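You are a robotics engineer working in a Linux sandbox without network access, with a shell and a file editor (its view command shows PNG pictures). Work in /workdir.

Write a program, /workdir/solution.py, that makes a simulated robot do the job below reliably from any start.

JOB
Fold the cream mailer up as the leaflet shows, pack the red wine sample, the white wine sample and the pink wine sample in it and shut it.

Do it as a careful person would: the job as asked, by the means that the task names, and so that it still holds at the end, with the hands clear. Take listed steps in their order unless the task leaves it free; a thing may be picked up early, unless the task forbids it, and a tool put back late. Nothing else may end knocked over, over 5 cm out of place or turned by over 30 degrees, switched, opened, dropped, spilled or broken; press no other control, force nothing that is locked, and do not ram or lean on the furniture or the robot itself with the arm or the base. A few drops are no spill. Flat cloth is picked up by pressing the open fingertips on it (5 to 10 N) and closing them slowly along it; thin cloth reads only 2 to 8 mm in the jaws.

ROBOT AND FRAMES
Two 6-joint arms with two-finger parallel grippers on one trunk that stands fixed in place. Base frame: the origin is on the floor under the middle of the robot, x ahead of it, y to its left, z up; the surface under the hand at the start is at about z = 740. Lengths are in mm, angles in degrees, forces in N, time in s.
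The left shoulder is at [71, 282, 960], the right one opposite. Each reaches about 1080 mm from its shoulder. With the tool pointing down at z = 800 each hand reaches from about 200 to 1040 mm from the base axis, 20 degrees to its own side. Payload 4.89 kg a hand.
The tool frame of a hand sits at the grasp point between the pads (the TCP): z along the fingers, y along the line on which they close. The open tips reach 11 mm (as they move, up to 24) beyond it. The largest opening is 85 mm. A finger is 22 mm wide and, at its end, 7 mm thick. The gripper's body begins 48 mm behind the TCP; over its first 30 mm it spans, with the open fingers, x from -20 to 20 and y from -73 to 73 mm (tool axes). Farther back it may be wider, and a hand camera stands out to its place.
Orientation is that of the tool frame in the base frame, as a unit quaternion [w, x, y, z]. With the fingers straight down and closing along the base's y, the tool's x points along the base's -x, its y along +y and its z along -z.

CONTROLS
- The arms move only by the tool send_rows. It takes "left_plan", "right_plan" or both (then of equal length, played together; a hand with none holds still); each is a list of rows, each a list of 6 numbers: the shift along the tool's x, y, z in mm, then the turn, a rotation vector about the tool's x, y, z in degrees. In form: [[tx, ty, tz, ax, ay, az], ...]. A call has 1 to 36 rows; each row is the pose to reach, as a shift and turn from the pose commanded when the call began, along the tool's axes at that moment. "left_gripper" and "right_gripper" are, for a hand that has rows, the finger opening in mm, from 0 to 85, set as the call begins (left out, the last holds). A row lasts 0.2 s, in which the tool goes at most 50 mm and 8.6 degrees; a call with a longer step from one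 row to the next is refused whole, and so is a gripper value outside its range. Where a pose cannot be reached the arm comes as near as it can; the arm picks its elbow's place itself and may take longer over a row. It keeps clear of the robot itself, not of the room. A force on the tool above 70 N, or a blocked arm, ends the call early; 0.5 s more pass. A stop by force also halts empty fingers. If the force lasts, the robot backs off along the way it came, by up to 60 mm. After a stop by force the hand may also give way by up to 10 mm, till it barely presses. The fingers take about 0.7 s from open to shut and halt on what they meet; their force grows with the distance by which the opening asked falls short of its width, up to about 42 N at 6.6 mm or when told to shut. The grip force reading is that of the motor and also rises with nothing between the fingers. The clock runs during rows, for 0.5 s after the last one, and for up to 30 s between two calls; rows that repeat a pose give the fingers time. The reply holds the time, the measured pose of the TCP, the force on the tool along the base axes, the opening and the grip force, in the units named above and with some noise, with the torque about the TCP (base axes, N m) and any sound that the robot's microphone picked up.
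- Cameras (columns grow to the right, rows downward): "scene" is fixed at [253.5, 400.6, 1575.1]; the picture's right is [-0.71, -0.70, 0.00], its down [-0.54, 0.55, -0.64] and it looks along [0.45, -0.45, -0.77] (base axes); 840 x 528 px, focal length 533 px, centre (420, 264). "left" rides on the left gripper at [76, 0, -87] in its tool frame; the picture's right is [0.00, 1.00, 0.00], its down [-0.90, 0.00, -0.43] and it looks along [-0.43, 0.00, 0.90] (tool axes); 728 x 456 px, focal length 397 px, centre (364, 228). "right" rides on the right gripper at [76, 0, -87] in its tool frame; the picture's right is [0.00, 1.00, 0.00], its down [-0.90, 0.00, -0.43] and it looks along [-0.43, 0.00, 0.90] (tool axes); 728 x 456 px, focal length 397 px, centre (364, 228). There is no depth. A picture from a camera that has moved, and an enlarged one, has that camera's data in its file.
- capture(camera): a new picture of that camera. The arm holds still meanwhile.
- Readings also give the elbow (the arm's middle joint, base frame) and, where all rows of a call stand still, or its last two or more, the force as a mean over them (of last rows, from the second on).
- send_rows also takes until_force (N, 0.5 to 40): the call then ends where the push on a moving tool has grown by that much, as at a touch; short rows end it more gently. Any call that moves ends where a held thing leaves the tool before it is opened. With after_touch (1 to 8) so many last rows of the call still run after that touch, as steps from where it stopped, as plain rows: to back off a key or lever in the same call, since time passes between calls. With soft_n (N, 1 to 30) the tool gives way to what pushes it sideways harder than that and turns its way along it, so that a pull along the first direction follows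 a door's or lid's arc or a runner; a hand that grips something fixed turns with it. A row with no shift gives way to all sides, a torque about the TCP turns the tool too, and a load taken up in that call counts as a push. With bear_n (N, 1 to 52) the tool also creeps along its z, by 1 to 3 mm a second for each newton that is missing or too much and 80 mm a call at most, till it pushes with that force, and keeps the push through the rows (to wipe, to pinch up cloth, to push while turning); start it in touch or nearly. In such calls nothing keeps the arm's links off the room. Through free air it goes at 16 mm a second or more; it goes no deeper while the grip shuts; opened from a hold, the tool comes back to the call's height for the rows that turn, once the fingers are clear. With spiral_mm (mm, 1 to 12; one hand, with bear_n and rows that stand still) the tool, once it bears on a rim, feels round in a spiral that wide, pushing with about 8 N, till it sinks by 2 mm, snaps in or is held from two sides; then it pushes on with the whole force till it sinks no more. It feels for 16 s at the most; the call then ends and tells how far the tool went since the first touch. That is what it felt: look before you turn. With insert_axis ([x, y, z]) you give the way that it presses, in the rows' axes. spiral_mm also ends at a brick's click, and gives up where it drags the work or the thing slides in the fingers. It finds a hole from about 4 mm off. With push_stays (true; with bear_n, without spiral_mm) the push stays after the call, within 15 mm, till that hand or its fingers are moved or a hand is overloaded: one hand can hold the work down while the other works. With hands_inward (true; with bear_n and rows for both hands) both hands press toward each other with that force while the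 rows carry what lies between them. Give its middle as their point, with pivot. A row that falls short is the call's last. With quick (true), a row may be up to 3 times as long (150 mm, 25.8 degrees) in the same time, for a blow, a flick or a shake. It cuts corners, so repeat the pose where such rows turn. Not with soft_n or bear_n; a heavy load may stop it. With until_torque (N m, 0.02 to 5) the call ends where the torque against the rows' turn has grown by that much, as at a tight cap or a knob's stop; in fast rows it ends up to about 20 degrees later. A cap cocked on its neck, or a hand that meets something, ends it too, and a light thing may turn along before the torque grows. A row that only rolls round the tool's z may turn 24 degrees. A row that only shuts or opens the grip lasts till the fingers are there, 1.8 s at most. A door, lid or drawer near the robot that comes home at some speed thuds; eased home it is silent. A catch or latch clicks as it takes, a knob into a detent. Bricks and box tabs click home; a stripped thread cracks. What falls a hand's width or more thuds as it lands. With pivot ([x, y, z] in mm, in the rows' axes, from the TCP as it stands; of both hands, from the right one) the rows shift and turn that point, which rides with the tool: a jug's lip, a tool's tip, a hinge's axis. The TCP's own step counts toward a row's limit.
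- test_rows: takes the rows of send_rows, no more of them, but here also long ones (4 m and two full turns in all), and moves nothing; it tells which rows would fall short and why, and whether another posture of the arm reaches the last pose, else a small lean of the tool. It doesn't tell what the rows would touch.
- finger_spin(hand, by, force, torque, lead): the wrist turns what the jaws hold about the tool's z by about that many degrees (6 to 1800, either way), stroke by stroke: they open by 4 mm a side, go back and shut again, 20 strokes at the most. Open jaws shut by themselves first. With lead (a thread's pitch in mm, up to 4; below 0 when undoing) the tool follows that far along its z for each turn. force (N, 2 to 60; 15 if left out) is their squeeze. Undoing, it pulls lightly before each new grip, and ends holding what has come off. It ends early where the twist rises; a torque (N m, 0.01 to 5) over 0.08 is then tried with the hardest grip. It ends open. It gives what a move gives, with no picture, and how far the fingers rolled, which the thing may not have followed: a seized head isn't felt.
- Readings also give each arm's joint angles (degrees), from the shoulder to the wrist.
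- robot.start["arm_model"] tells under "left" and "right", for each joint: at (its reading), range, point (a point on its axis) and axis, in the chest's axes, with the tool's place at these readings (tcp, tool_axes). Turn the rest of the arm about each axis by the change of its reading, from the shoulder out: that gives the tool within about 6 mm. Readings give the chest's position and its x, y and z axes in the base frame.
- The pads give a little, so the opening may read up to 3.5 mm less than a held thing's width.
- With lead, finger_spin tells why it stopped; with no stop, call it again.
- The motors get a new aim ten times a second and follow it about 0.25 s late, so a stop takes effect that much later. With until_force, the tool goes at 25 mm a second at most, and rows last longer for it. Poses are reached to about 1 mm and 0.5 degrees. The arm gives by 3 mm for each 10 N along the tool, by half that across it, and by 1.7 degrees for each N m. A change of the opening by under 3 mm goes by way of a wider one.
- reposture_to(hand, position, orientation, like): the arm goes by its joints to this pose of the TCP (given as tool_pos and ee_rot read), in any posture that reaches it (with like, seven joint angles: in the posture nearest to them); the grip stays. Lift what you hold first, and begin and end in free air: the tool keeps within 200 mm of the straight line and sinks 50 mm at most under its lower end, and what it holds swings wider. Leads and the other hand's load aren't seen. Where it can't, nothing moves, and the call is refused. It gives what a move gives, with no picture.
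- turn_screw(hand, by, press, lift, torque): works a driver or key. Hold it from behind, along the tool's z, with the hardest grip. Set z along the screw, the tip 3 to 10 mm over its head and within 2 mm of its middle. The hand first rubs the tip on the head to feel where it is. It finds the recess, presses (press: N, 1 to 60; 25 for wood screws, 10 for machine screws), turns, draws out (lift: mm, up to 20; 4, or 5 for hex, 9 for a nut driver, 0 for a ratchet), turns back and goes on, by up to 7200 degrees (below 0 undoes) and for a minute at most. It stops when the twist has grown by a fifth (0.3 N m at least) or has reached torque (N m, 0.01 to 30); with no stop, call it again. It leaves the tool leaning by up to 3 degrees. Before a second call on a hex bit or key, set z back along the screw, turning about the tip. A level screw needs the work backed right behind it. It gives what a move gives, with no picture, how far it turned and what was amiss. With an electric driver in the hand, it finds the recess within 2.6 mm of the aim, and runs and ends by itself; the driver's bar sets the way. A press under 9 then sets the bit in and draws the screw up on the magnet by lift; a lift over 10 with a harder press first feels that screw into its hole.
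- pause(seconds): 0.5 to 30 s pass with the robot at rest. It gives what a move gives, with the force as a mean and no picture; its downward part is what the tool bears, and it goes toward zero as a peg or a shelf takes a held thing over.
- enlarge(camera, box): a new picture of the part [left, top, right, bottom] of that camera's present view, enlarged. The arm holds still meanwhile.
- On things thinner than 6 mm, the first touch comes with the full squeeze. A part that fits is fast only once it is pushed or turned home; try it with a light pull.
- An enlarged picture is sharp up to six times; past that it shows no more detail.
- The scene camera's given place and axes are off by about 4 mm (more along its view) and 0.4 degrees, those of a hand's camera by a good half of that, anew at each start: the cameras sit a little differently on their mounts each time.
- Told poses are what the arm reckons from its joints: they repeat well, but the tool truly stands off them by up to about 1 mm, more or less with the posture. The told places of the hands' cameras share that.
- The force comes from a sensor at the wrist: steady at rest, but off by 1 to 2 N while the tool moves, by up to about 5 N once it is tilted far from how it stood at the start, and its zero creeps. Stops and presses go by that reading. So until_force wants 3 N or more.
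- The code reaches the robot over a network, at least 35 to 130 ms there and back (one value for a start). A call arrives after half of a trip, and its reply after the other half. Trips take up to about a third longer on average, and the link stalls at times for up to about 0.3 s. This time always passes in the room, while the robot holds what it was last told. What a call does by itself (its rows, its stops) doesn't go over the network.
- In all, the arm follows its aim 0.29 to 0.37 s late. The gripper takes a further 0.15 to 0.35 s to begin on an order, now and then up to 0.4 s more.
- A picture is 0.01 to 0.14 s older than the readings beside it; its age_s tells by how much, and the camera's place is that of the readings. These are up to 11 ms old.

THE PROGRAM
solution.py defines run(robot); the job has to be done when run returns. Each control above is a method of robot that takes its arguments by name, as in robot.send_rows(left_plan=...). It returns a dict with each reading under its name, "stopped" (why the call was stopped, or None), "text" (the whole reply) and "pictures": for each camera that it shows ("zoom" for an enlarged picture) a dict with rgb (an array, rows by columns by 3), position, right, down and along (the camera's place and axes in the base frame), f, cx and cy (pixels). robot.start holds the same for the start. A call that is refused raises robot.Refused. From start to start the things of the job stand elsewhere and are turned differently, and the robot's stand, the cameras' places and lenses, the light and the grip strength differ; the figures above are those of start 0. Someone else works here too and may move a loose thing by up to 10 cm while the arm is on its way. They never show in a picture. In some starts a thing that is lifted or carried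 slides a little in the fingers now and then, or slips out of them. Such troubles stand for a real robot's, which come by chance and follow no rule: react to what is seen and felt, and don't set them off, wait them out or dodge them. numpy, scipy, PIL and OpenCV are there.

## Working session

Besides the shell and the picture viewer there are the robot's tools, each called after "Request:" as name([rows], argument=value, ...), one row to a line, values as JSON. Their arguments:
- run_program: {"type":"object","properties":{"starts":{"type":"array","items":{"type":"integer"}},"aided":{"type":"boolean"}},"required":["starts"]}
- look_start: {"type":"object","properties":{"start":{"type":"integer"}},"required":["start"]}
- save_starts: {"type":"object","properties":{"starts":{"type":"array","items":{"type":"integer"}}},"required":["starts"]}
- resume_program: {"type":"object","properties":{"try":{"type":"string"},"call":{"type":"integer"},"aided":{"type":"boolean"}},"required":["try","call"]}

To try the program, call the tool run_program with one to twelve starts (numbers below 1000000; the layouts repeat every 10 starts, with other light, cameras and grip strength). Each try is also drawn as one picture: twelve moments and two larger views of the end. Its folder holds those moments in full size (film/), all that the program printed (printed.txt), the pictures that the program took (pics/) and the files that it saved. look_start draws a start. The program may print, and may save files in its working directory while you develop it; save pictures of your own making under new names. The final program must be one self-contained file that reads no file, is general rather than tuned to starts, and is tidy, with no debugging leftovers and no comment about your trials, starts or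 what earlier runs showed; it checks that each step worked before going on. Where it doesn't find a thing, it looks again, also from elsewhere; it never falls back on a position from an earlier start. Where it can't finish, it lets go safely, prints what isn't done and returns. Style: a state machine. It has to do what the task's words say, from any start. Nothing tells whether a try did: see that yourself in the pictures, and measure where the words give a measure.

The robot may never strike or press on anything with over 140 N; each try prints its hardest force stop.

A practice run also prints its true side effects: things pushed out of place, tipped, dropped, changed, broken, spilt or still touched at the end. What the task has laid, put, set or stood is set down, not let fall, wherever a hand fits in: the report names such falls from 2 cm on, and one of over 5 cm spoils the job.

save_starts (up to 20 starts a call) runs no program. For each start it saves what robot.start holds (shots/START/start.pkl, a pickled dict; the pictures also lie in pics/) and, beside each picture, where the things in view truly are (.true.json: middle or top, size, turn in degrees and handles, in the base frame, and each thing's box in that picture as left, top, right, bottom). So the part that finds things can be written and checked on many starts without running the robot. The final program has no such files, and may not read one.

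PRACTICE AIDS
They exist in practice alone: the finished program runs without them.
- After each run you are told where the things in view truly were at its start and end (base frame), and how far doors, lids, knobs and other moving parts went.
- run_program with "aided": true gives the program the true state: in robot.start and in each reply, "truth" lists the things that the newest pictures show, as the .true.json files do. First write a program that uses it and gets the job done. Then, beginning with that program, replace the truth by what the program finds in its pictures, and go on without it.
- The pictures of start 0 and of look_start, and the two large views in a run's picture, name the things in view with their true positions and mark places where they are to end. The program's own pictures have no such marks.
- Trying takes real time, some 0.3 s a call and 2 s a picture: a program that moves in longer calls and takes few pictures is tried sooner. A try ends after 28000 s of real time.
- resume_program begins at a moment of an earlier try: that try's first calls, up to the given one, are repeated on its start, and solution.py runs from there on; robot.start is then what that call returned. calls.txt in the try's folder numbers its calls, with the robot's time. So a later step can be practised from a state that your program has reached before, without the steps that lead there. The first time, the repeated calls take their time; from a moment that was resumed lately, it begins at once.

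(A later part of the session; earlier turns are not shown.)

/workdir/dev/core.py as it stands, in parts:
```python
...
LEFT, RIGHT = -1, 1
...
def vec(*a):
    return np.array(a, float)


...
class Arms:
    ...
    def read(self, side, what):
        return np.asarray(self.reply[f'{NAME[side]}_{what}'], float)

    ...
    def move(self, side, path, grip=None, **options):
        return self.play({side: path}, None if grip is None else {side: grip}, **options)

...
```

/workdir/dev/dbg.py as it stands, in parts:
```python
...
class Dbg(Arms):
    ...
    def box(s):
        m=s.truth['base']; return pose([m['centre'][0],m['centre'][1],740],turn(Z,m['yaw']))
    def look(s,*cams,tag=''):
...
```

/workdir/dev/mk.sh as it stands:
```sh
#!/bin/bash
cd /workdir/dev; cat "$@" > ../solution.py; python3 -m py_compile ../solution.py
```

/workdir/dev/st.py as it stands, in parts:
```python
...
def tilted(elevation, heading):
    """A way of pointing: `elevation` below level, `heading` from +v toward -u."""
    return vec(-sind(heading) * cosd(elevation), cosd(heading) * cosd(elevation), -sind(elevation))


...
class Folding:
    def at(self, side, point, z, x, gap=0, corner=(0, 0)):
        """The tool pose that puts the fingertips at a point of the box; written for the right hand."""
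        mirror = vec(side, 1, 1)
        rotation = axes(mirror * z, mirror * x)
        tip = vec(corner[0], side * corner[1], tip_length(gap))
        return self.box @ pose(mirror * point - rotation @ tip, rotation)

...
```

```bash
cd /workdir; cat runs/021_start3/printed.txt | cut -c1-330; ls runs/021_start3/pics; cat runs/021_start3/calls.txt | tail -40 | cut -c1-150
```

```text
#1 LOOK  bw=59 fw=64 lbe=82 lfe=81 lid=-0 liw=1 llw=0 low=44 rbe=81 rlw=1 tf=-0 ([640.0, 63.0, 741.0], -90.0, 0)
#2 t=171.0 (3) | l[-270.5  -59.7  209.7] F[-0.8  0.1  0.6] g0.0 | r[104.7   0.   76.2] F[-0.2  0.   0.4] g78.1 
#3 t=172.3 (4) | l[-270.5  -59.8  209.7] F[-0.8  0.4  0.3] g0.0 | r[104.6   0.6  68.1] F[-0.  -0.1  3.7] g78.7 
#4 t=174.1 (7) | l[-270.6  -59.8  209.7] F[-0.6  0.   0.3] g0.0 | r[103.3   0.7  66.1] F[0.  0.  5.4] g66.0 
#5 t=175.9 (10) | l[-270.5  -59.8  209.7] F[-0.9  0.1  0.5] g0.0 | r[101.4   0.7  63.3] F[ 1.5 -0.1  6.3] g54.9 
#6 LOOK ears 54 bw=73 fw=76 lid=-0 liw=1 rbe=84 rfe=88 riw=1 rlw=1 row=45 rwt=1 tf=-0 ([640.0, 63.0, 741.0], -91.0, 0)
#7 t=177.2 (13) | l[-270.5  -59.7  209.7] F[-0.5  0.3  0.5] g0.0 | r[100.8   0.7  60. ] F[0.9 0.3 4.9] g41.9 
#8 t=179.1 (16) | l[-270.5  -59.8  209.7] F[-0.5 -0.2  0.2] g0.0 | r[99.5  1.2 55.7] F[0.2 0.2 6.1] g28.5 
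#9 LOOK ears 30 bw=85 fw=89 lid=-0 liw=1 rbe=87 rfe=91 riw=1 rlw=1 row=45 rwt=1 tf=-0 ([640.0, 63.0, 741.0], -91.0, 0)
#10 t=181.0 (21) | l[-270.5  -59.8  209.7] F[-0.7 -0.3  0.1] g0.0 | r[97.6  1.  52.5] F[ 0.5 -0.3  5. ] g18.9 
#11 LOOK ears 18 bw=87 fw=90 lid=-1 liw=1 rbe=88 rfe=92 riw=1 rlw=-0 row=45 rwt=1 tf=-0 ([640.0, 63.0, 741.0], -91.0, 0)
#12 t=185.2 (29) | l[-217.9   -5.7   39.2] F[-1.5 -0.3  1.2] g52.1 | r[97.9  0.8 52.5] F[0.  0.6 5.8] g18.3 
#13 t=190.3 (37) | l[-83.9  -5.1  70.9] F[-1.4  0.3  1.9] g52.1 | r[97.9  0.8 52.4] F[-0.6  0.3  6. ] g18.3 
#15 LOOK over lbe=90 lfe=90 liw=12 low=90 lwt=76 rbe=88 rfe=92 riw=1 rlw=-0 row=45 rwt=1 ([640.0, 63.0, 741.0], -90.0, 0)
#16 t=193.1 (44) | l[-83.6  -5.5  29.4] F[0.5 1.3 2.5] g52.4 | r[97.9  0.8 52.4] F[-0.6  0.3  5.7] g18.3 
#17 LOOK down lbe=90 lfe=90 liw=34 low=90 lwt=99 rbe=88 rfe=92 riw=1 rlw=-0 row=45 rwt=1 ([640.0, 63.0, 741.0], -90.0, 0)
#18 t=194.6 (48) | l[-85.5  -5.9  29.9] F[ 1.2 -0.3  0.5] g40.9 | r[97.8  0.8 52.5] F[-1.   0.5  5.9] g18.3 
#19 t=196.0 (50) | l[-91.7  -5.8  30.2] F[-2.9  0.2  0.9] g31.3 | r[98.   0.6 52.7] F[ 0.3 -0.4  6.9] g18.3 
#20 t=197.3 (53) | l[-96.6  -5.7  30. ] F[-2.8 -0.5  0.3] g22.3 | r[98.   0.7 52.8] F[ 0.9 -0.   6.7] g18.3 
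#21 LOOK gap 20 lbe=90 lfe=90 liw=61 low=90 lwt=99 rbe=85 rfe=88 riw=1 rlw=-1 row=44 rwt=1 ([641.0, 66.0, 742.0], -90.0, 0)
#22 t=198.8 (57) | l[-98.8  -6.1  30.5] F[ 2.2 -0.4  1.2] g20.8 | r[97.8  0.7 52.7] F[-0.4 -0.1  6.3] g18.3 
#23 LOOK gap 12 lbe=90 lfe=90 liw=67 low=89 lwt=95 rbe=84 rfe=87 riw=1 rlw=-1 row=44 rwt=1 ([640.0, 67.0, 742.0], -90.0, 0)
#24 t=200.3 (60) | l[-99.   -5.7  30.4] F[ 2.3 -0.3  2.5] g20.5 | r[97.7  0.8 52.7] F[-0.7 -0.4  6.1] g18.3 
#25 LOOK gap 0 lbe=90 lfe=90 liw=68 low=89 lwt=94 rbe=84 rfe=87 riw=1 rlw=-1 row=44 rwt=1 ([641.0, 67.0, 741.0], -90.0, 0)
#26 t=202.1 (64) | l[-100.    -5.8   29.3] F[ 1.8  0.7 -0.1] g22.9 | r[97.7  0.7 52.7] F[-0.7 -0.4  6.1] g18.3 
#27 t=205.0 (70) | l[-271.1  -60.5  210.8] F[-0.1  0.3  0. ] g22.3 | r[97.7  0.  49.5] F[-0.5 -0.3 -0.2] g18.3 ['heard: thud, thud']
#29 LOOK rolled  ([222.0, 559.0, 104.0], 7.0, 140)
102_right.json
102_right.png
103_right.json
103_right.png
108_right.json
108_right.png
112_right.json
112_right.png
114_right.json
114_right.png
118_scene.json
118_scene.png
119_right.json
119_right.png
121_right.json
121_right.png
125_right.json
125_right.png
127_right.json
127_right.png
129_right.json
129_right.png
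133_scene.json
133_scene.png
134_right.json
134_right.png
68 160.1 s capture
69 160.2 s capture
70 162.0 s send_rows
71 162.1 s capture
72 162.2 s capture
73 164.8 s send_rows
74 166.2 s send_rows
75 167.4 s send_rows
76 168.7 s send_rows
77 168.9 s capture
78 169.0 s capture
79 169.2 s capture
80 171.0 s send_rows
81 172.3 s send_rows
82 174.1 s send_rows
83 175.9 s send_rows
84 176.1 s capture
85 177.2 s send_rows
86 179.1 s send_rows
87 179.2 s capture
88 181.0 s send_rows
89 181.3 s capture
90 185.2 s send_rows
91 190.3 s send_rows
92 190.5 s capture
93 190.7 s capture
94 193.1 s send_rows
95 193.2 s capture
96 194.6 s send_rows
97 196.0 s send_rows
98 197.3 s send_rows
99 197.5 s capture
100 198.8 s send_rows
101 199.0 s capture
102 200.3 s send_rows
103 200.5 s capture
104 202.1 s send_rows
105 205.0 s send_rows
106 205.2 s capture
107 205.3 s capture
```

View /workdir/pics/leaf.png

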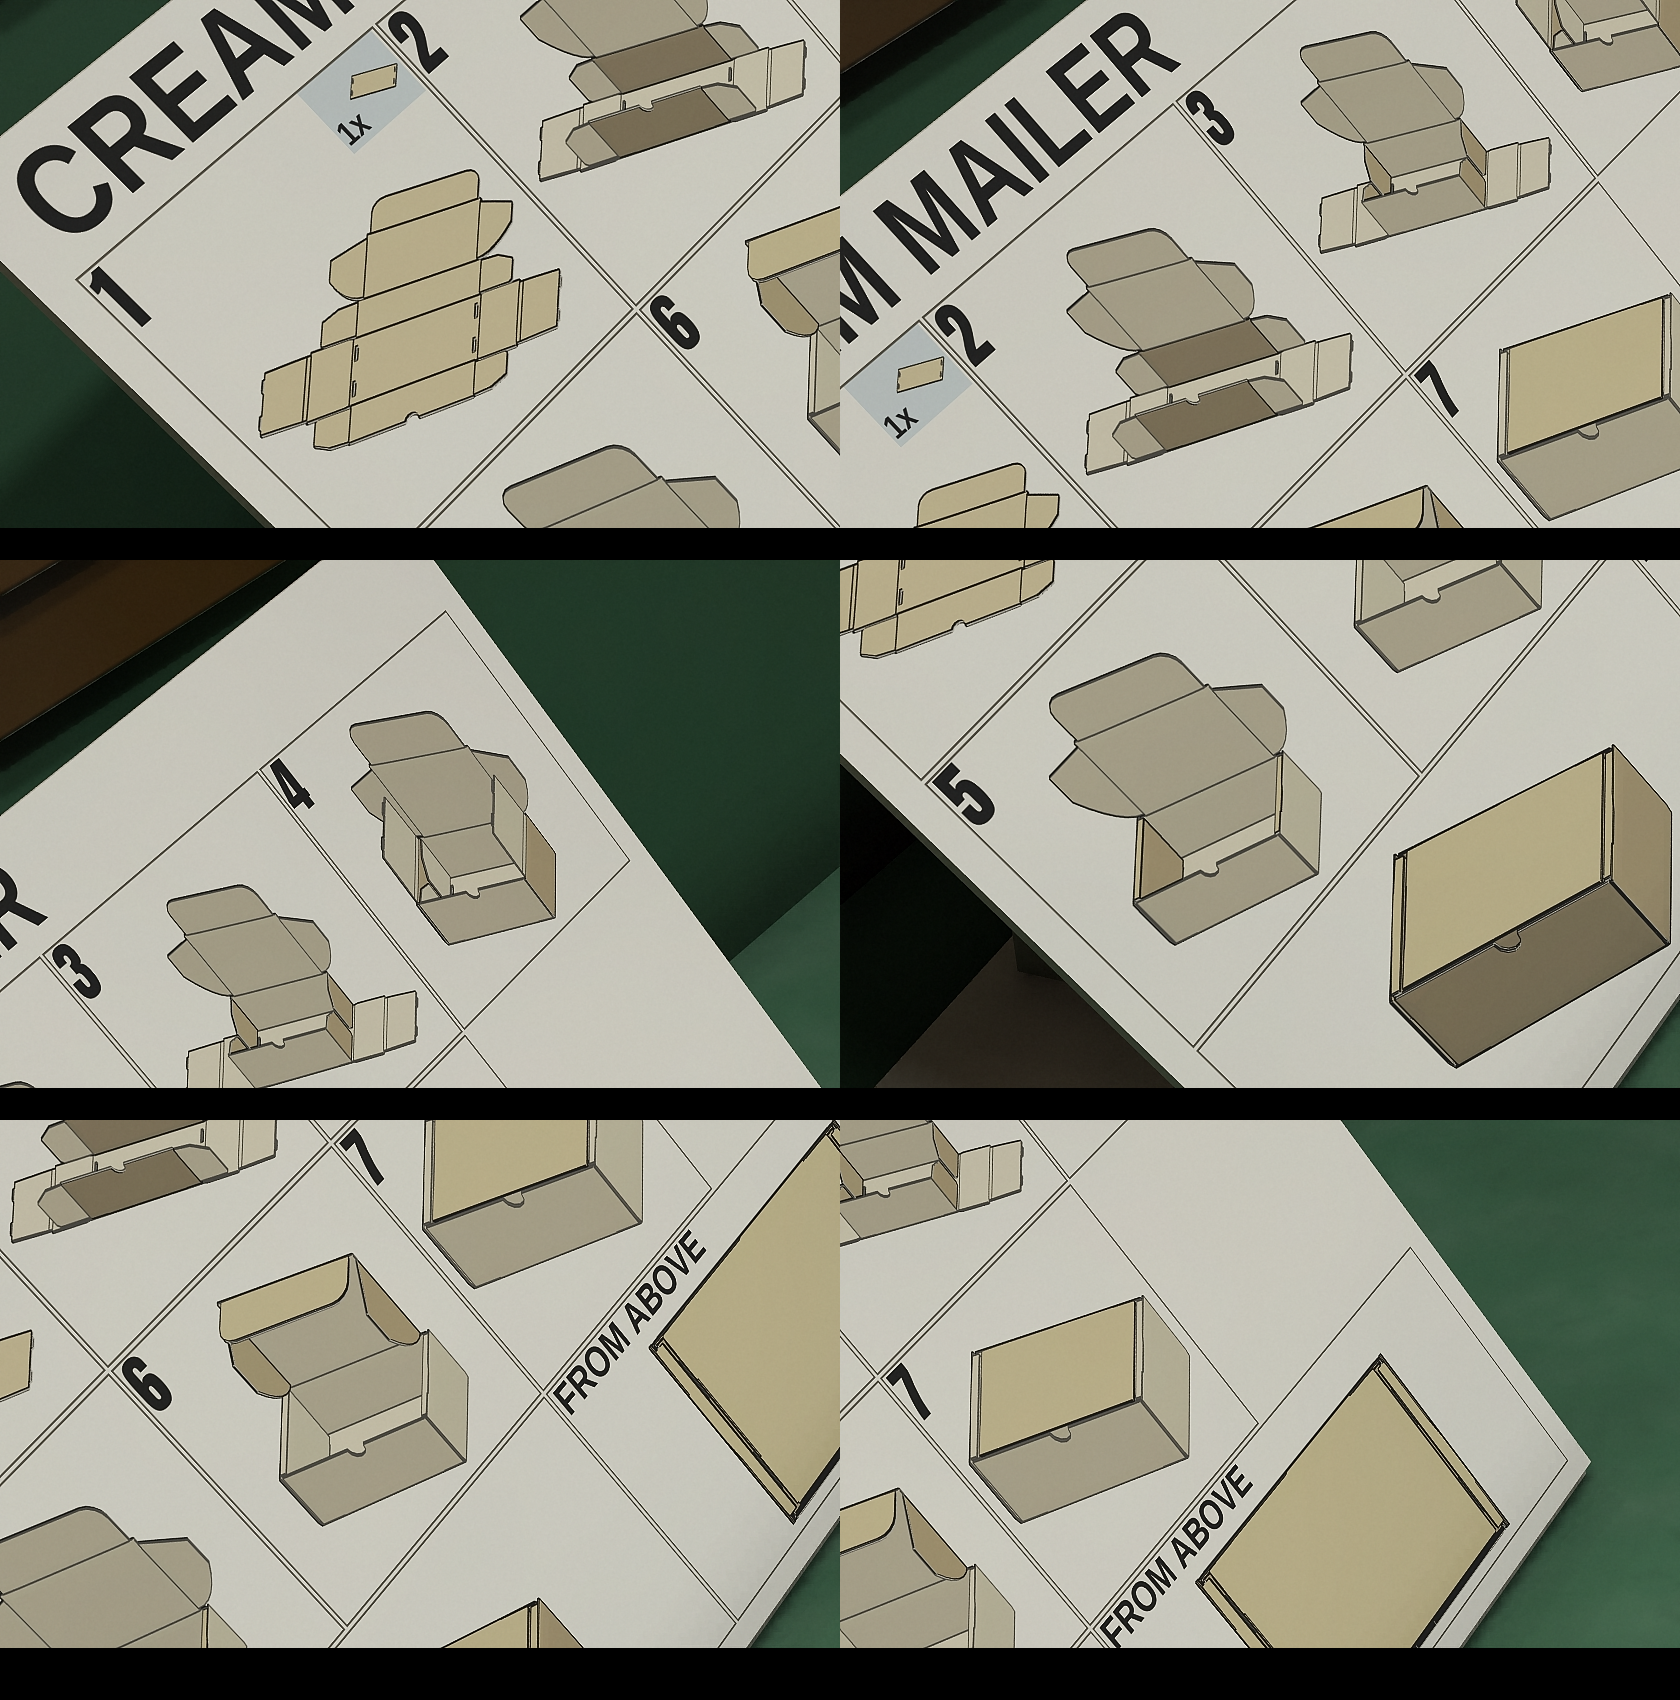

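```bash
cd /workdir; cat dev/mont.py; python3 dev/mont.py m 2 1.2 runs/021_start3/pics/119_right.png runs/021_start3/pics/121_right.png runs/021_start3/pics/125_right.png runs/021_start3/pics/129_right.png; ls pics
```

```text
import sys,glob
from PIL import Image,ImageDraw
# mont.py out cols scale files...
out,cols,sc=sys.argv[1],int(sys.argv[2]),float(sys.argv[3]); fs=sys.argv[4:]
ims=[Image.open(f).convert('RGB') for f in fs]
w=int(max(i.width for i in ims)*sc); h=int(max(i.height for i in ims)*sc)
W=Image.new('RGB',(w*cols,h*((len(ims)+cols-1)//cols)))
for k,(f,i) in enumerate(zip(fs,ims)):
    i=i.resize((int(i.width*sc),int(i.height*sc)),Image.LANCZOS); ImageDraw.Draw(i).text((4,4),f.split('/')[-1][:-4],fill=(255,255,0),font_size=16)
    W.paste(i,((k%cols)*w,(k//cols)*h))
W.save('/workdir/pics/'+out+'.png')
leaf.png
m.png
scenes0.png
scenes1.png
v.png
```

View /workdir/pics/m.png

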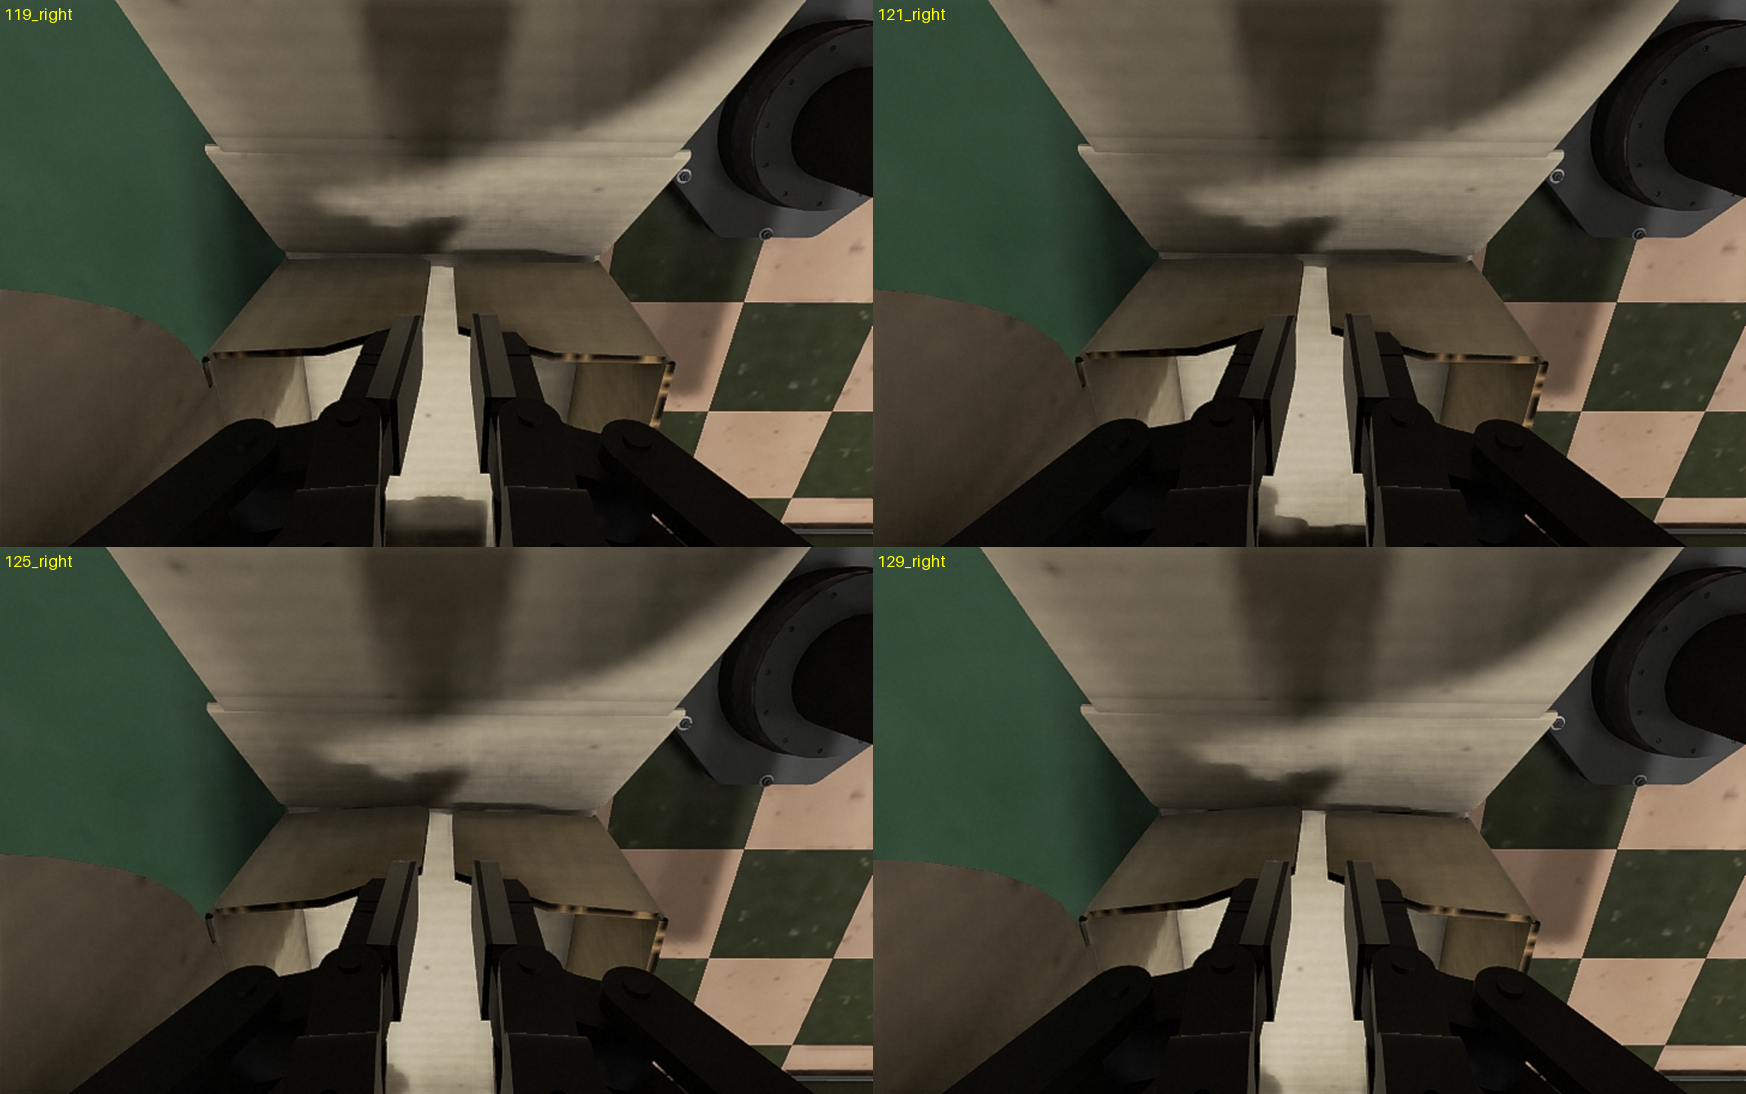

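```bash
cd /workdir/dev; cat > r2.py <<'EOF'

def run(robot):
    f=Folding(); a=f.arms=Dbg(robot); f.edge=606
    a.look(RIGHT); a.B=f.box=a.box(); side=LEFT
    def finger(u, up, elevation=90, gap=52):
        return f.at(side, vec(u, 0, up), tilted(elevation, 90), -Y, gap, (0, gap / 2))
    for gap,z in ((44,21),(36,14),(28,10),(20,9),(10,9),(0,9)):
        g=max(gap,10)
        a.move(side, [finger(105 - g, z, 90, g)], grip=gap, rest=2)
        print(a.read(side,'finger_force'))
        if gap<30: a.look(-side, tag=f'gap {gap}')
    if a.read(side,'finger_gap')>12:
        for e in (84,96,90):
            a.move(side, [finger(95, 9, e, 10)], rest=2)
            a.look(-side, tag=f'tilt {e}')
    a.move(side, [a.aim[side]], grip=40, rest=4)
    a.look(-side, tag='open')
EOF
./mk.sh core.py dbg.py st.py r2.py
```

```text
(no output)
```

Request:
resume_program(try="021_start3", call=95, aided=true)

```text
start 3: the program ran to its end; ended at 206 s after 13 calls; force stops 0; side effects: club box right front ear is still touched; club box right back ear is still touched; club box right dust is still touched; picture: runs/022_start3/film.png
truly, at the start (base frame, mm): cream mailer middle [714.0, 83.0, 741.0], turned -84.0 degrees; red wine sample middle [801.0, 374.0, 748.0], turned -155.0 degrees; cream mailer inside top [718.0, 84.0, 743.0], turned -84.0 degrees; white wine sample middle [1004.0, 289.0, 748.0], turned -152.0 degrees; pink wine sample middle [980.0, -104.0, 748.0], turned -32.0 degrees; cream mailer left front ear middle [611.0, 198.0, 741.0], turned to -0.0 degrees (shut 90.0, open 0.0); cream mailer left inner wall middle [691.0, 289.0, 741.0], turned to 0.0 degrees (shut 90.0, open 0.0); cream mailer left wall top middle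 [695.0, 254.0, 741.0], turned to 0.0 degrees (shut 90.0, open 0.0); cream mailer left outer wall middle [699.0, 218.0, 741.0], turned to -0.0 degrees (shut 90.0, open 0.0); cream mailer right front ear middle [639.0, -52.0, 741.0], turned to -0.0 degrees (shut 90.0, open 0.0); cream mailer right inner wall middle [737.0, -123.0, 741.0], turned to 0.0 degrees (shut 90.0, open 0.0); cream mailer right wall top middle [734.0, -88.0, 741.0], turned to 0.0 degrees (shut 90.0, open 0.0); cream mailer front wall middle [624.0, 73.0, 741.0], turned to 0.0 degrees (shut 90.0, open 0.0); cream mailer left back ear middle [789.0, 218.0, 741.0], turned to 0.0 degrees (shut 90.0, open 0.0); cream mailer right outer wall middle [730.0, -52.0, 741.0], turned to -0.0 degrees (shut 90.0, open 0.0); cream mailer right back ear middle [818.0, -32.0, 741.0], turned to 0.0 degrees (shut 90.0, open 0.0)
truly, at the end (base frame, mm): cream mailer middle [640.0, 64.0, 741.0], turned -90.0 degrees; red wine sample middle [801.0, 374.0, 748.0], turned -155.0 degrees; cream mailer inside top [644.0, 64.0, 743.0], turned -90.0 degrees; white wine sample middle [1004.0, 289.0, 748.0], turned -152.0 degrees; pink wine sample middle [980.0, -104.0, 748.0], turned -32.0 degrees; cream mailer left outer wall middle [641.0, 167.0, 774.0], turned to 89.7 degrees (shut 90.0, open 0.0); cream mailer left inner wall middle [641.0, 160.0, 776.0], turned to 100.6 degrees (shut 90.0, open 0.0); cream mailer left front ear middle [609.0, 164.0, 772.0], turned to 89.5 degrees (shut 90.0, open 0.0); cream mailer left wall top middle [641.0, 164.0, 807.0], turned to 78.7 degrees (shut 90.0, open 0.0); cream mailer left back ear middle [674.0, 164.0, 774.0], turned to 89.5 degrees (shut 90.0, open 0.0); cream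 mailer right back ear middle [674.0, -40.0, 774.0], turned to 82.6 degrees (shut 90.0, open 0.0); cream mailer right front ear middle [608.0, -38.0, 772.0], turned to 86.6 degrees (shut 90.0, open 0.0); cream mailer right outer wall middle [640.0, -66.0, 761.0], turned to 37.1 degrees (shut 90.0, open 0.0); cream mailer right wall top middle [640.0, -94.0, 783.0], turned to 1.0 degrees (shut 90.0, open 0.0); cream mailer right lid wing middle [705.0, -53.0, 864.0], turned to -1.0 degrees (shut 90.0, open 0.0); cream mailer right inner wall middle [640.0, -122.0, 805.0], turned to 1.1 degrees (shut 90.0, open 0.0)
truly, parts that move: cream mailer left front ear turns from 90 (shut) to 0 (open) degrees: -0 at the start, -0 to 90 on the way, 89.5 at the end; cream mailer left inner wall turns from 90 (shut) to 0 (open) degrees: 0 at the start, 0 to 109.5 on the way, 100.6 at the end; cream mailer left wall top turns from 90 (shut) to 0 (open) degrees: 0 at the start, 0 to 99.3 on the way, 78.7 at the end; cream mailer left outer wall turns from 90 (shut) to 0 (open) degrees: -0 at the start, -0 to 90.4 on the way, 89.7 at the end; cream mailer right front ear turns from 90 (shut) to 0 (open) degrees: -0 at the start, -0 to 91.6 on the way, 86.6 at the end; cream mailer right inner wall turns from 90 (shut) to 0 (open) degrees: 0 at the start, 0 to 1.3 on the way, 1.1 at the end; cream mailer right wall top turns from 90 (shut) to 0 (open) degrees: 0 at the start, 0 to 1.3 on the way, 1 at the end; cream mailer front wall turns from 90 (shut) to 0 (open) degrees: 0 at the start, 0 to 90.3 on the way, 90.2 at the end
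#1 LOOK  lbe=90 lfe=90 liw=34 low=90 lwt=99 rbe=88 rfe=92 riw=1 rlw=-0 row=45 rwt=1 ([640.0, 63.0, 741.0], -90.0, 0)
#2 t=194.7 (3) | l[-82.6  -0.9  20.6] F[ 0.4 -0.7  1.4] g45.0 | r[98.   0.7 52.7] F[-0.4  0.5  5.9] g18.3 
0.5
#3 t=196.1 (6) | l[-86.6  -0.5  13.8] F[0.9 0.8 1.2] g36.0 | r[97.9  0.7 52.7] F[-0.2  0.5  6. ] g18.3 
1.0
#4 t=197.5 (9) | l[-90.1  -0.1  10.3] F[2.3 0.3 1.5] g29.1 | r[97.9  0.7 52.7] F[-0.4  0.4  5.7] g18.3 
3.2
#5 LOOK gap 28 lbe=90 lfe=90 liw=61 low=90 lwt=99 rbe=87 rfe=91 riw=1 rlw=-0 row=44 rwt=1 ([640.0, 63.0, 741.0], -90.0, 0)
#6 t=199.0 (13) | l[-94.7  -0.1  11. ] F[-0.  -0.3  5.8] g23.9 | r[97.9  0.5 52.8] F[-0.4  0.   5.5] g18.3 
12.7
#7 LOOK gap 20 lbe=90 lfe=90 liw=78 low=89 lwt=87 rbe=84 rfe=88 riw=1 rlw=-1 row=44 rwt=1 ([640.0, 65.0, 741.0], -90.0, 0)
#8 t=200.5 (17) | l[-100.1    0.1   11.1] F[-1.  -0.3  8.4] g13.6 | r[97.5  0.4 53.1] F[-1.3 -0.4  7.1] g18.3 
10.6
#9 LOOK gap 10 lbe=90 lfe=90 liw=106 low=90 lwt=70 rbe=83 rfe=86 riw=1 rlw=-1 row=38 rwt=1 ([640.0, 65.0, 741.0], -90.0, 0)
#10 t=202.4 (22) | l[-100.7   -0.1   10.8] F[-2.7  0.9  6.6] g9.3 | r[97.8  0.4 53.2] F[-0.3 -0.6  7.2] g18.3 
20.0
#11 LOOK gap 0 lbe=90 lfe=90 liw=110 low=90 lwt=71 rbe=83 rfe=87 riw=1 rlw=-1 row=37 rwt=1 ([640.0, 64.0, 741.0], -90.0, 0)
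#12 t=205.4 (28) | l[-101.1   -0.4   12.8] F[-0.2  0.3  0. ] g40.3 | r[97.8  0.5 53.1] F[-0.3 -0.5  7.1] g18.3 
#13 LOOK open lbe=90 lfe=90 liw=101 low=90 lwt=79 rbe=83 rfe=87 riw=1 rlw=-1 row=37 rwt=1 ([640.0, 64.0, 741.0], -90.0, 0)
```

```bash
cd /workdir/dev; cat mock.py; cat tm.py; cat dr.py; cat model.py; cat ../shots/3/pics/*scene.true.json | head -c 1500
```

```text
"""kinematic stand-in for the robot: checks reach / clearances of every row"""
import sys, numpy as np, pickle
import model as M
from scipy.spatial.transform import Rotation as Rot
class Mock:
    mock=True
    class Refused(Exception): pass
    def __init__(s,B,verbose=True):
        s.B=B; s.P={'left':M.T([600,330,1000],M.frame(-M.Z,-M.X)),'right':M.T([600,-250,1040],M.frame(-M.Z,-M.X))}; s.g={'left':85,'right':85}
        s.t=0; s.n=0; s.A={}; s.verbose=verbose; s.q={h:M.ik(h,P)['q'] for h,P in s.P.items()}; s.ims=[]; s.start=s.reply()
    def reply(s):
        r={'stopped':None,'text':'','time_s':s.t,'pictures':{}}
        for h,P in s.P.items():
            x,y,z,w=Rot.from_matrix(P[:3,:3]).as_quat()
            r.update({h+'_tool_pos':P[:3,3],h+'_ee_rot':[w,x,y,z],h+'_force':[0,0,0],h+'_finger_gap':s.g[h],h+'_finger_force':0})
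        r['truth']=[{'name':'cream mailer','centre':list(s.B[:3,3]),'yaw':np.degrees(np.arctan2(s.B[1,0],s.B[0,0])),'tilt':0}]
        return r
    def capture(s,camera): s.n+=1; return s.reply()
    def send_rows(s,**k):
        s.n+=1; P0=dict(s.P); hs=[h for h in P0 if h+'_plan' in k]; N=len(k[hs[0]+'_plan'])
        for h in hs: s.g[h]=k.get(h+'_gripper',s.g[h])
        W=dict(D=0,q5=90,q6=0,dq=0,gg=999,aa=999,tab=999,arm=999,q3=0); bad=''
        for i in range(N):
            for h in hs:
                r=k[h+'_plan'][i]; P=P0[h]@M.T(r[:3],Rot.from_rotvec(r[3:],degrees=True).as_matrix())
                d,a=M.dist(s.P[h],P)
                if d>50 or a>8.6: bad+=' STEP'
                s.P[h]=P; K=M.ik(h,P); q=K['q']
                if not K['ok']: bad+=f' UNREACH{i}'
                W['D']=max(W['D'],K['D']); W['q5']=min(W['q5'],q[4],180-q[4]); W['q6']=max(W['q6'],abs(q[5])); W['q3']=max(W['q3'],q[2]); W['dq']=max(W['dq'],abs(q-s.q[h]).max()); s.q[h]=q
                p=M.tf(P,np.vstack(M.gripper(s.g[h])[2:])); p=p[p[:,0]>s.edge-3]
                if len(p): W['tab']=min(W['tab'],p[:,2].min()-740)
                W['arm']=min(W['arm'],min([min(a[2],b[2])-r-740 for a,b,r in K['caps'] if max(a[0],b[0])+r>s.edge]+[999]))
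            if i%3==0 or i==N-1:
                R=M.check(s.B,{h:(s.P[h],s.g[h]) for h in s.P},quiet=True); W['gg']=min(W['gg'],R['gg']); W['aa']=min(W['aa'],R['aa'])
        if 'bear_n' in k or 'until_force' in k:
            for h in hs:
                z=M.tf(s.P[h],np.vstack(M.gripper(s.g[h])))[:,2].min()
                if z<760: s.P[h]=M.T([0,0,(743 if 'bear_n' in k else 740)-z])@s.P[h]
        s.t+=N*.2+.6
        warn=bad or W['D']>800 or W['q5']<15 or W['q6']>165 or W['dq']>20 or W['gg']<15 or W['aa']<15 or W['tab']<-1 or W['arm']<25
        if s.verbose or warn: print(f"#{s.n} t={s.t:.0f} {'+'.join(hs)} {N}rows",' '.join(f'{a}={b:.0f}' for a,b in W.items()),'<<<<'+bad if warn else '')
        r=s.reply()
        if 'until_force' in k: r['stopped']='force'
        return r
import sys; sys.path.insert(0,'/workdir'); sys.path.insert(0,'/workdir/dev')
import numpy as np, solution as S, mock, model as M, pickle
LAY=[(753,-89,-110),(736,-152,-91),(756,189,-65),(714,83,-84),(766,79,-130),(861,-40,129),(754,69,-52),(740,-12,-75),(724,-12,-71),(836,54,55)]
k=int(sys.argv[1]); x,y,t=LAY[k] if len(sys.argv)<4 else eval(sys.argv[3])
r=mock.Mock(M.T([x,y,740],M.rot(M.Z,t)),verbose=sys.argv[2:3]==['v']); r.edge=670 if k==5 else 606
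logs=[]
old=S.Dbg.__init__
def init(s,robot): old(s,robot); logs.append(s.log)
S.Dbg.__init__=init
S.MOCK=True; S.run(r); print('time',r.t); pickle.dump(logs[0],open('/workdir/dev/mocklog.pkl','wb'))
"""draw logged moments: dr.py logfile idx[:k=v,...] ..."""
import sys,pickle; from model import *
L=pickle.load(open(sys.argv[1],'rb')); ims=[]
if len(sys.argv)==2:
    for i,l in enumerate(L): print(i,l['n'],l['tag'])
    sys.exit()
for a in sys.argv[2:]:
    i,_,o=a.partition(':'); l=L[int(i)]; A=dict(l['A'])
    for kv in filter(None,o.split(',')): k,v=kv.split('='); A[k]=float(v)
    check(l['B'],l['H'],A,tag=l['tag'])
    ims+=[draw(l['B'],l['H'],A,tag=l['tag'],eye=e,arms=False,size=(460,380),sc=1.0) for e in((-.6,-1,.7),(1,0,0.001),(0.001,-1,0.001))]
sheet(ims)
"""Offline model: arms, grippers, mailer; reach, clearance and drawing."""
import numpy as np, cv2
from scipy.spatial import cKDTree, ConvexHull
from lib0 import *
def ik(h,P):
    """joint angles + link points, usual posture. returns None when out of reach"""
    m=1 if h=='left' else -1
    M=np.diag([1,m,1.]); p=M@P[:3,3]; z=M@P[:3,2]; x=M@P[:3,0]
    wc=p-242*z; S=V(60,420,960); d=wc-S; r=np.hypot(d[0],d[1])
    if r<135: return None
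    a=np.arctan2(d[1],d[0])+np.arcsin(134/r)
    f=V(np.cos(a),np.sin(a),0); n=V(-np.sin(a),np.cos(a),0)
    j5=np.cross(z,n); s5=np.linalg.norm(j5); j5/=s5
    w2=wc-100*j5; w1=w2+127*n
    rr=(w1-S)@f; hh=w1[2]-960; D=np.hypot(rr,hh)
    c=(D*D-425**2-392**2)/(2*425*392)
    ok=c<np.cos(np.radians(2)); c=min(c,1)
    q3=np.arccos(c); q2=np.arctan2(rr,hh)-np.arctan2(392*np.sin(q3),425+392*np.cos(q3))
    el=S-7*n+425*(f*np.sin(q2)+Z*np.cos(q2))
    q4=np.degrees(q2+q3)+90-np.degrees(np.arctan2(j5@f,j5[2]))
    q4=(q4+66)%360-66
    q5=np.degrees(np.arctan2(s5,-z@n))
    ref=-j5; q6=np.degrees(np.arctan2(np.cross(ref,x)@z,ref@x))
    q=V(-np.degrees(a),np.degrees(q2),np.degrees(q3),q4,q5,q6)
    caps=[(S-138*n,el-131*n,56),(el-150*n,el+30*n,60),(el,w1,42),(w1+50*n,w2,43),(w2-55*j5,wc,43),(wc-58*z,wc+100*z,43)]
    return dict(q=q,D=D,ok=ok and abs(q6)<175 and q4<273 and q5<170,caps=[(M@u,M@v,r) for u,v,r in caps])
def boxv(x0,x1,y0,y1,z0,z1): return np.array([[x,y,z] for x in(x0,x1) for y in(y0,y1) for z in(z0,z1)],float)
def prism(w,yz): return np.array([[x,y,z] for x in(-w,w) for y,z in yz],float)
def bar(w,a,b,r):
    t=np.radians(np.arange(0,360,45)); return prism(w,[(c[0]+r*np.cos(k),c[1]+r*np.sin(k)) for c in(a,b) for k in t])
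def tipz(g): return -77.5+np.sqrt(57.5**2-(g/2-5.5)**2)+44.5
def gripper(g):
    y=g/2; t=tipz(g); parts=[]
    al=np.arcsin(37/57.5)-np.arcsin((y-5.5)/57.5)
    drv=(30.6+31.5*np.cos(al)+3.76*np.sin(al),-83.5+31.5*np.sin(al)-3.76*np.cos(al))
    side=[boxv(-11,11,y,y+7,t-37.5,t),prism(8,[(y+7,t-5),(y+12,t-7),(y+14.5,t-37),(y+7,t-37)]),
          bar(13.5,(y+7.7,t-44.5),(y+25.7,t-51),6.5),bar(13.5,(y+25.7,t-51),drv,6),bar(19.5,(y+7.7,t-44.5),(13.2,-77.5),6),bar(12,drv,(30.6,-83.5),7)]
    for s in side: parts+=[s,s*[1,-1,1]]
    k=np.radians(np.arange(0,360,30))
    parts.append(boxv(-30,30,-42,42,-95,-70))
    parts.append(np.array([[38*np.cos(a),38*np.sin(a),z] for a in k for z in(-142,-90)]))
    Rc=frame([-.43,0,.9],[.9,0,.43])
    parts.append(boxv(-15,15,-22,22,-28,0)@Rc.T+[76,0,-87])
    parts.append(bar(6,(0,0),(0,0),6)+[0,0,0]) ; parts[-1]=np.array([[x,yy,z] for x,z in((36,-135),(36,-123),(82,-108),(82,-120)) for yy in(-6,6)],float)
    parts.append(boxv(-60,-36,-18,18,-122,-80))
    return parts
def sample(v,step=2.5):
    H=ConvexHull(v); out=[]
    for tri in v[H.simplices]:
        n=int(max(np.linalg.norm(tri-np.roll(tri,1,0),axis=1))/step)+1
        i,j=np.mgrid[0:n+1,0:n+1]; m=i+j<=n
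        out.append(tri[0]+np.outer(i[m]/n,tri[1]-tri[0])+np.outer(j[m]/n,tri[2]-tri[0]))
    P=np.vstack(out); return P[np.unique(np.round(P/step*1.5),axis=0,return_index=True)[1]]
_c={}
def gpts(g):
    g=round(g)
    if g not in _c:
        L=[sample(v,2.5 if i<12 else 5) for i,v in enumerate(gripper(g))]
        _c[g]=(np.vstack(L),np.concatenate([[i]*len(l) for i,l in enumerate(L)]))
    return _c[g]
PN=['pad','pad','back','back','foll','foll','coup','coup','spr','spr','drv','drv','palm','base','cam','arm','plug']
def sym(h): return h+[(-u,v) for u,v in h[::-1]]
EAR=[(100,61.5),(151,61.5),(155,66),(155,106),(130,120),(100,122)]
PAN={'base':(None,None,None,sym([(103.2,-58.5),(103.2,58.5)])),
 'fw':('base',(0,-58.5),(-1,0),sym([(100,-58.5),(100,-123.7)])),
 'bw':('base',(0,58.5),(1,0),sym([(100,58.5),(100,123.7)])),
 'lid':('bw',(0,123.7),(1,0),sym([(93,123.7),(93,237)])),
 'tf':('lid',(0,237),(1,0),sym([(88.5,237),(88.5,279),(82,292),(69,297.5)]))}
for c,m in(('r',1),('l',-1)):
    f=lambda L,k=1:[(m*u,k*v) for u,v in L]
    PAN[c+'fe']=('fw',(100*m,0),(0,-m),f(EAR,-1)); PAN[c+'be']=('bw',(100*m,0),(0,-m),f(EAR))
    PAN[c+'ow']=('base',(103.2*m,0),(0,-m),f([(103.2,-60),(168.3,-60),(168.3,60),(103.2,60)]))
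    PAN[c+'wt']=(c+'ow',(168.3*m,0),(0,-m),f([(168.3,-56.7),(175.1,-56.7),(175.1,56.7),(168.3,56.7)]))
    PAN[c+'iw']=(c+'wt',(175.1*m,0),(0,-m),f([(175.1,-56.4),(239,-53.5),(239,53.5),(175.1,56.4)]))
    PAN[c+'lw']=('lid',(92*m,0),(0,-m),f([(92,126),(101,127),(111,131),(121,138),(141,161),(149,174),(149,211),(92,231)]))
def ptf(n,A):
    par,pv,ax,_=PAN[n]
    if par is None: return np.eye(4)
    R=rot([*ax,0],A.get(n,0)); p=V(*pv,1.5)
    return ptf(par,A)@T(p-R@p,R)
def ppt(n,A,u,v,z=1.5): return (ptf(n,A)@[u,v,z,1])[:3]
def panels(A): return {n:np.array([[u,v,z,1] for u,v in PAN[n][3] for z in(0.1,2.9)])@ptf(n,A).T[:,:3] for n in PAN}
def pdist(n,A,pts):
    """distance from points (box frame) to a panel"""
    I=inv(ptf(n,A)); q=pts@I[:3,:3].T+I[:3,3]; E=ConvexHull(np.array(PAN[n][3],float)).equations
    e=(q[:,:2]@E[:,:2].T+E[:,2]).max(1); zz=np.abs(q[:,2]-1.5)-1.4
    return np.where((e>0)|(zz>0),np.hypot(np.maximum(e,0),np.maximum(zz,0)),np.maximum(e,zz))
def tf(P,pts): return pts@P[:3,:3].T+P[:3,3]
def segd(pts,a,b):
    d=b-a; t=np.clip((pts-a)@d/(d@d),0,1); return np.linalg.norm(pts-a-np.outer(t,d),axis=1)
def check(B,hands,A=None,near=6,tag='',quiet=False):
    """hands: {h:(pose in base frame, gap)}"""
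    o=tag; K={}; G={}; res={}
    for h,(P,g) in hands.items():
        k=K[h]=ik(h,P); pts,lab=gpts(g); G[h]=W=tf(P,pts); Q=tf(inv(B),W)
        o+=f" | {h[0]} {'' if k['ok'] else 'UNREACH '}D{k['D']:.0f} q{np.round(k['q']).astype(int)}"
        zmin=min(min(a[2],b[2])-r for a,b,r in k['caps'])-740
        if zmin<25: o+=f' ARMLOW {zmin:.0f}'
        i=Q[:,2].argmin()
        if Q[i,2]<near: o+=f' table:{PN[lab[i]]}{Q[i,2]:.1f}'
        if A is not None:
            for n in PAN:
                d=pdist(n,A,Q); i=d.argmin(); res[h,n]=d[i]
                if d[i]<near: o+=f' {n}:{PN[lab[i]]}{d[i]:.1f}'
    if len(hands)==2:
        gg=cKDTree(G['left'][::3]).query(G['right'][::3])[0].min(); aa=1e9
        for h,k in(('left','right'),('right','left')):
            for a,b,r in K[h]['caps']:
                aa=min(aa,segd(G[k][::10],a,b).min()-r)
                for c,d,r2 in K[k]['caps']: aa=min(aa,segd(np.linspace(c,d,15),a,b).min()-r-r2)
        o+=f' | grips {gg:.0f} arms {aa:.0f}'; res['gg']=gg; res['aa']=aa
    res['text']=o
    if not quiet: print(o)
    return res
def draw(B,hands,A,eye=(-.6,-1,.7),sc=1.3,size=(560,460),c=(0,20,70),arms=True,tag=''):
    objs=[(v,(225,205,150) if n[-1]!='e' else (230,170,120)) for n,v in panels(A).items()]
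    for h,(P,g) in hands.items():
        col=(90,110,200) if h=='left' else (200,90,90)
        objs+=[(tf(inv(B)@P,v),col) for v in gripper(g)]
        if arms:
            for a,b,r in ik(h,P)['caps'][2:]:
                F=frame(b-a,[.3,.5,.7]); k=np.radians(np.arange(0,360,30)); ring=np.outer(np.cos(k),F[:,0])*r+np.outer(np.sin(k),F[:,1])*r
                objs.append((tf(inv(B),np.vstack([a+ring,b+ring])),tuple(.5*x+110 for x in col)))
    e=unit(eye); rt=unit(np.cross(Z,e)) if abs(e[2])<.999 else X; up=np.cross(e,rt); W,H=size
    im=np.full((H,W,3),245,np.uint8); zb=np.full((H,W),-1e9); ids=np.zeros((H,W),int)
    for oi,(v,col) in enumerate(objs):
        Hh=ConvexHull(v); q=np.c_[W/2+sc*(v-c)@rt,H/2-sc*(v-c)@up,(v-c)@e]
        for s,eq in zip(Hh.simplices,Hh.equations):
            if eq[:3]@e<1e-3: continue
            t=q[s]; x0,y0=np.maximum(t[:,:2].min(0).astype(int),0); x1,y1=np.minimum(t[:,:2].max(0).astype(int)+2,[W,H])
            if x1<=x0 or y1<=y0: continue
            try: Mi=inv(np.c_[t[:,:2],np.ones(3)])
            except Exception: continue
            xx,yy=np.meshgrid(np.arange(x0,x1),np.arange(y0,y1)); w=np.stack([xx,yy,xx*0+1],-1)@Mi
            z=w@t[:,2]; m=(w>-1e-6).all(-1)&(z>zb[y0:y1,x0:x1])
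            zb[y0:y1,x0:x1][m]=z[m]; ids[y0:y1,x0:x1][m]=oi+1
            im[y0:y1,x0:x1][m]=np.array(col)*(.55+.45*abs(eq[:3]@unit(e+[.2,.1,.8])))
    im[1:][ids[1:]!=ids[:-1]]=30; im[:,1:][ids[:,1:]!=ids[:,:-1]]=30
    cv2.putText(im,tag,(5,16),0,.5,(0,0,0),1); return im
def sheet(ims,cols=3,name='v'):
    while len(ims)%cols: ims=ims+[ims[0]*0]
    cv2.imwrite(f'/workdir/pics/{name}.png',np.vstack([np.hstack(ims[i:i+cols]) for i in range(0,len(ims),cols)])[:,:,::-1])
def tipP(B,p,z,x,pt=(0,0,24)):
    R=frame(z,x); return B@T(V(*p)-R@V(*pt),R)
if __name__=='__main__':
    print(ik('left',T([701.2,334.7,991.5],frame(-Z,-X)))['q'],ik('right',T([721.8,13.2,765.9],q2R([-0.013,-0.05,0.971,0.231])))['q'],ik('left',T([685.6,351,766.1],q2R([-0.002,-0.052,0.999,0])))['q'])
    B=T([714,83,740],rot(Z,-84)); ims=[]
    for th in (0,90,130):
        A={'fw':th}; p=ppt('fw',A,-20,-123 if th==0 else -112,0)
        H={'left':(tipP(B,p,[0.2,.1+th/200,-1],-Y,(-11,0,24)),0),'right':(tipP(B,[0,5,8],[-.55,-.2,-1],-Y),0)}
        check(B,H,A); ims.append(draw(B,H,A))
    sheet(ims)
{"time_s": 0.0, "things": [{"name": "cream mailer", "centre": [714.0, 83.0, 741.0], "size": [206.0, 117.0, 3.0], "yaw": -84.0, "tilt": 0, "foot_top_z": [740.0, 743.0], "box": [405, 267, 505, 379]}, {"name": "red wine sample", "centre": [801.0, 374.0, 748.0], "size": [46.0, 96.0, 17.0], "yaw": -155.0, "tilt": 0, "foot_top_z": [740.0, 757.0], "box": [297, 418, 338, 493]}, {"name": "cream mailer inside", "top": [718.0, 84.0, 743.0], "size": [162.0, 90.0], "yaw": -84.0}, {"name": "white wine sample", "centre": [1004.0, 289.0, 748.0], "size": [46.0, 96.0, 17.0], "yaw": -152.0, "tilt": 0, "foot_top_z": [740.0, 757.0], "box": [204, 327, 244, 386]}, {"name": "pink wine sample", "centre": [980.0, -104.0, 748.0], "size":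 [46.0, 96.0, 17.0], "yaw": -32.0, "tilt": 0, "foot_top_z": [740.0, 757.0], "box": [337, 189, 388, 219]}, {"name": "cream mailer left front ear", "centre": [611.0, 198.0, 741.0], "handles": [[613.0, 219.0, 741.0]], "moves": "turns", "axis": [0.99, 0.11, 0.0], "pivot": [612.0, 172.0, 741.0], "now": -0.0, "shut_open": [90.0, 0.0], "box": [479, 378, 526, 418]}, {"name": "cream mailer left inner wall", "centre": [691.0, 289.0, 741.0], "handles": [[688.0, 313.0, 741.0]], "moves": "turns", "axis": [0.99, 0.11, 0.0], "pivot": [695.0, 257.0, 741.0], "now": 0.0, "shut_open": [90.0, 0.0], "box": [379, 401, 471, 463]}, {"name": "cream mailer left wall top", "centre": [695.0, 254.0, 741.0], "moves": "turns", "axis": [0.99, 0.11, 0.0], "pivot": [695.0, 250.0, 741.0], "now": 0.0, "sh
```

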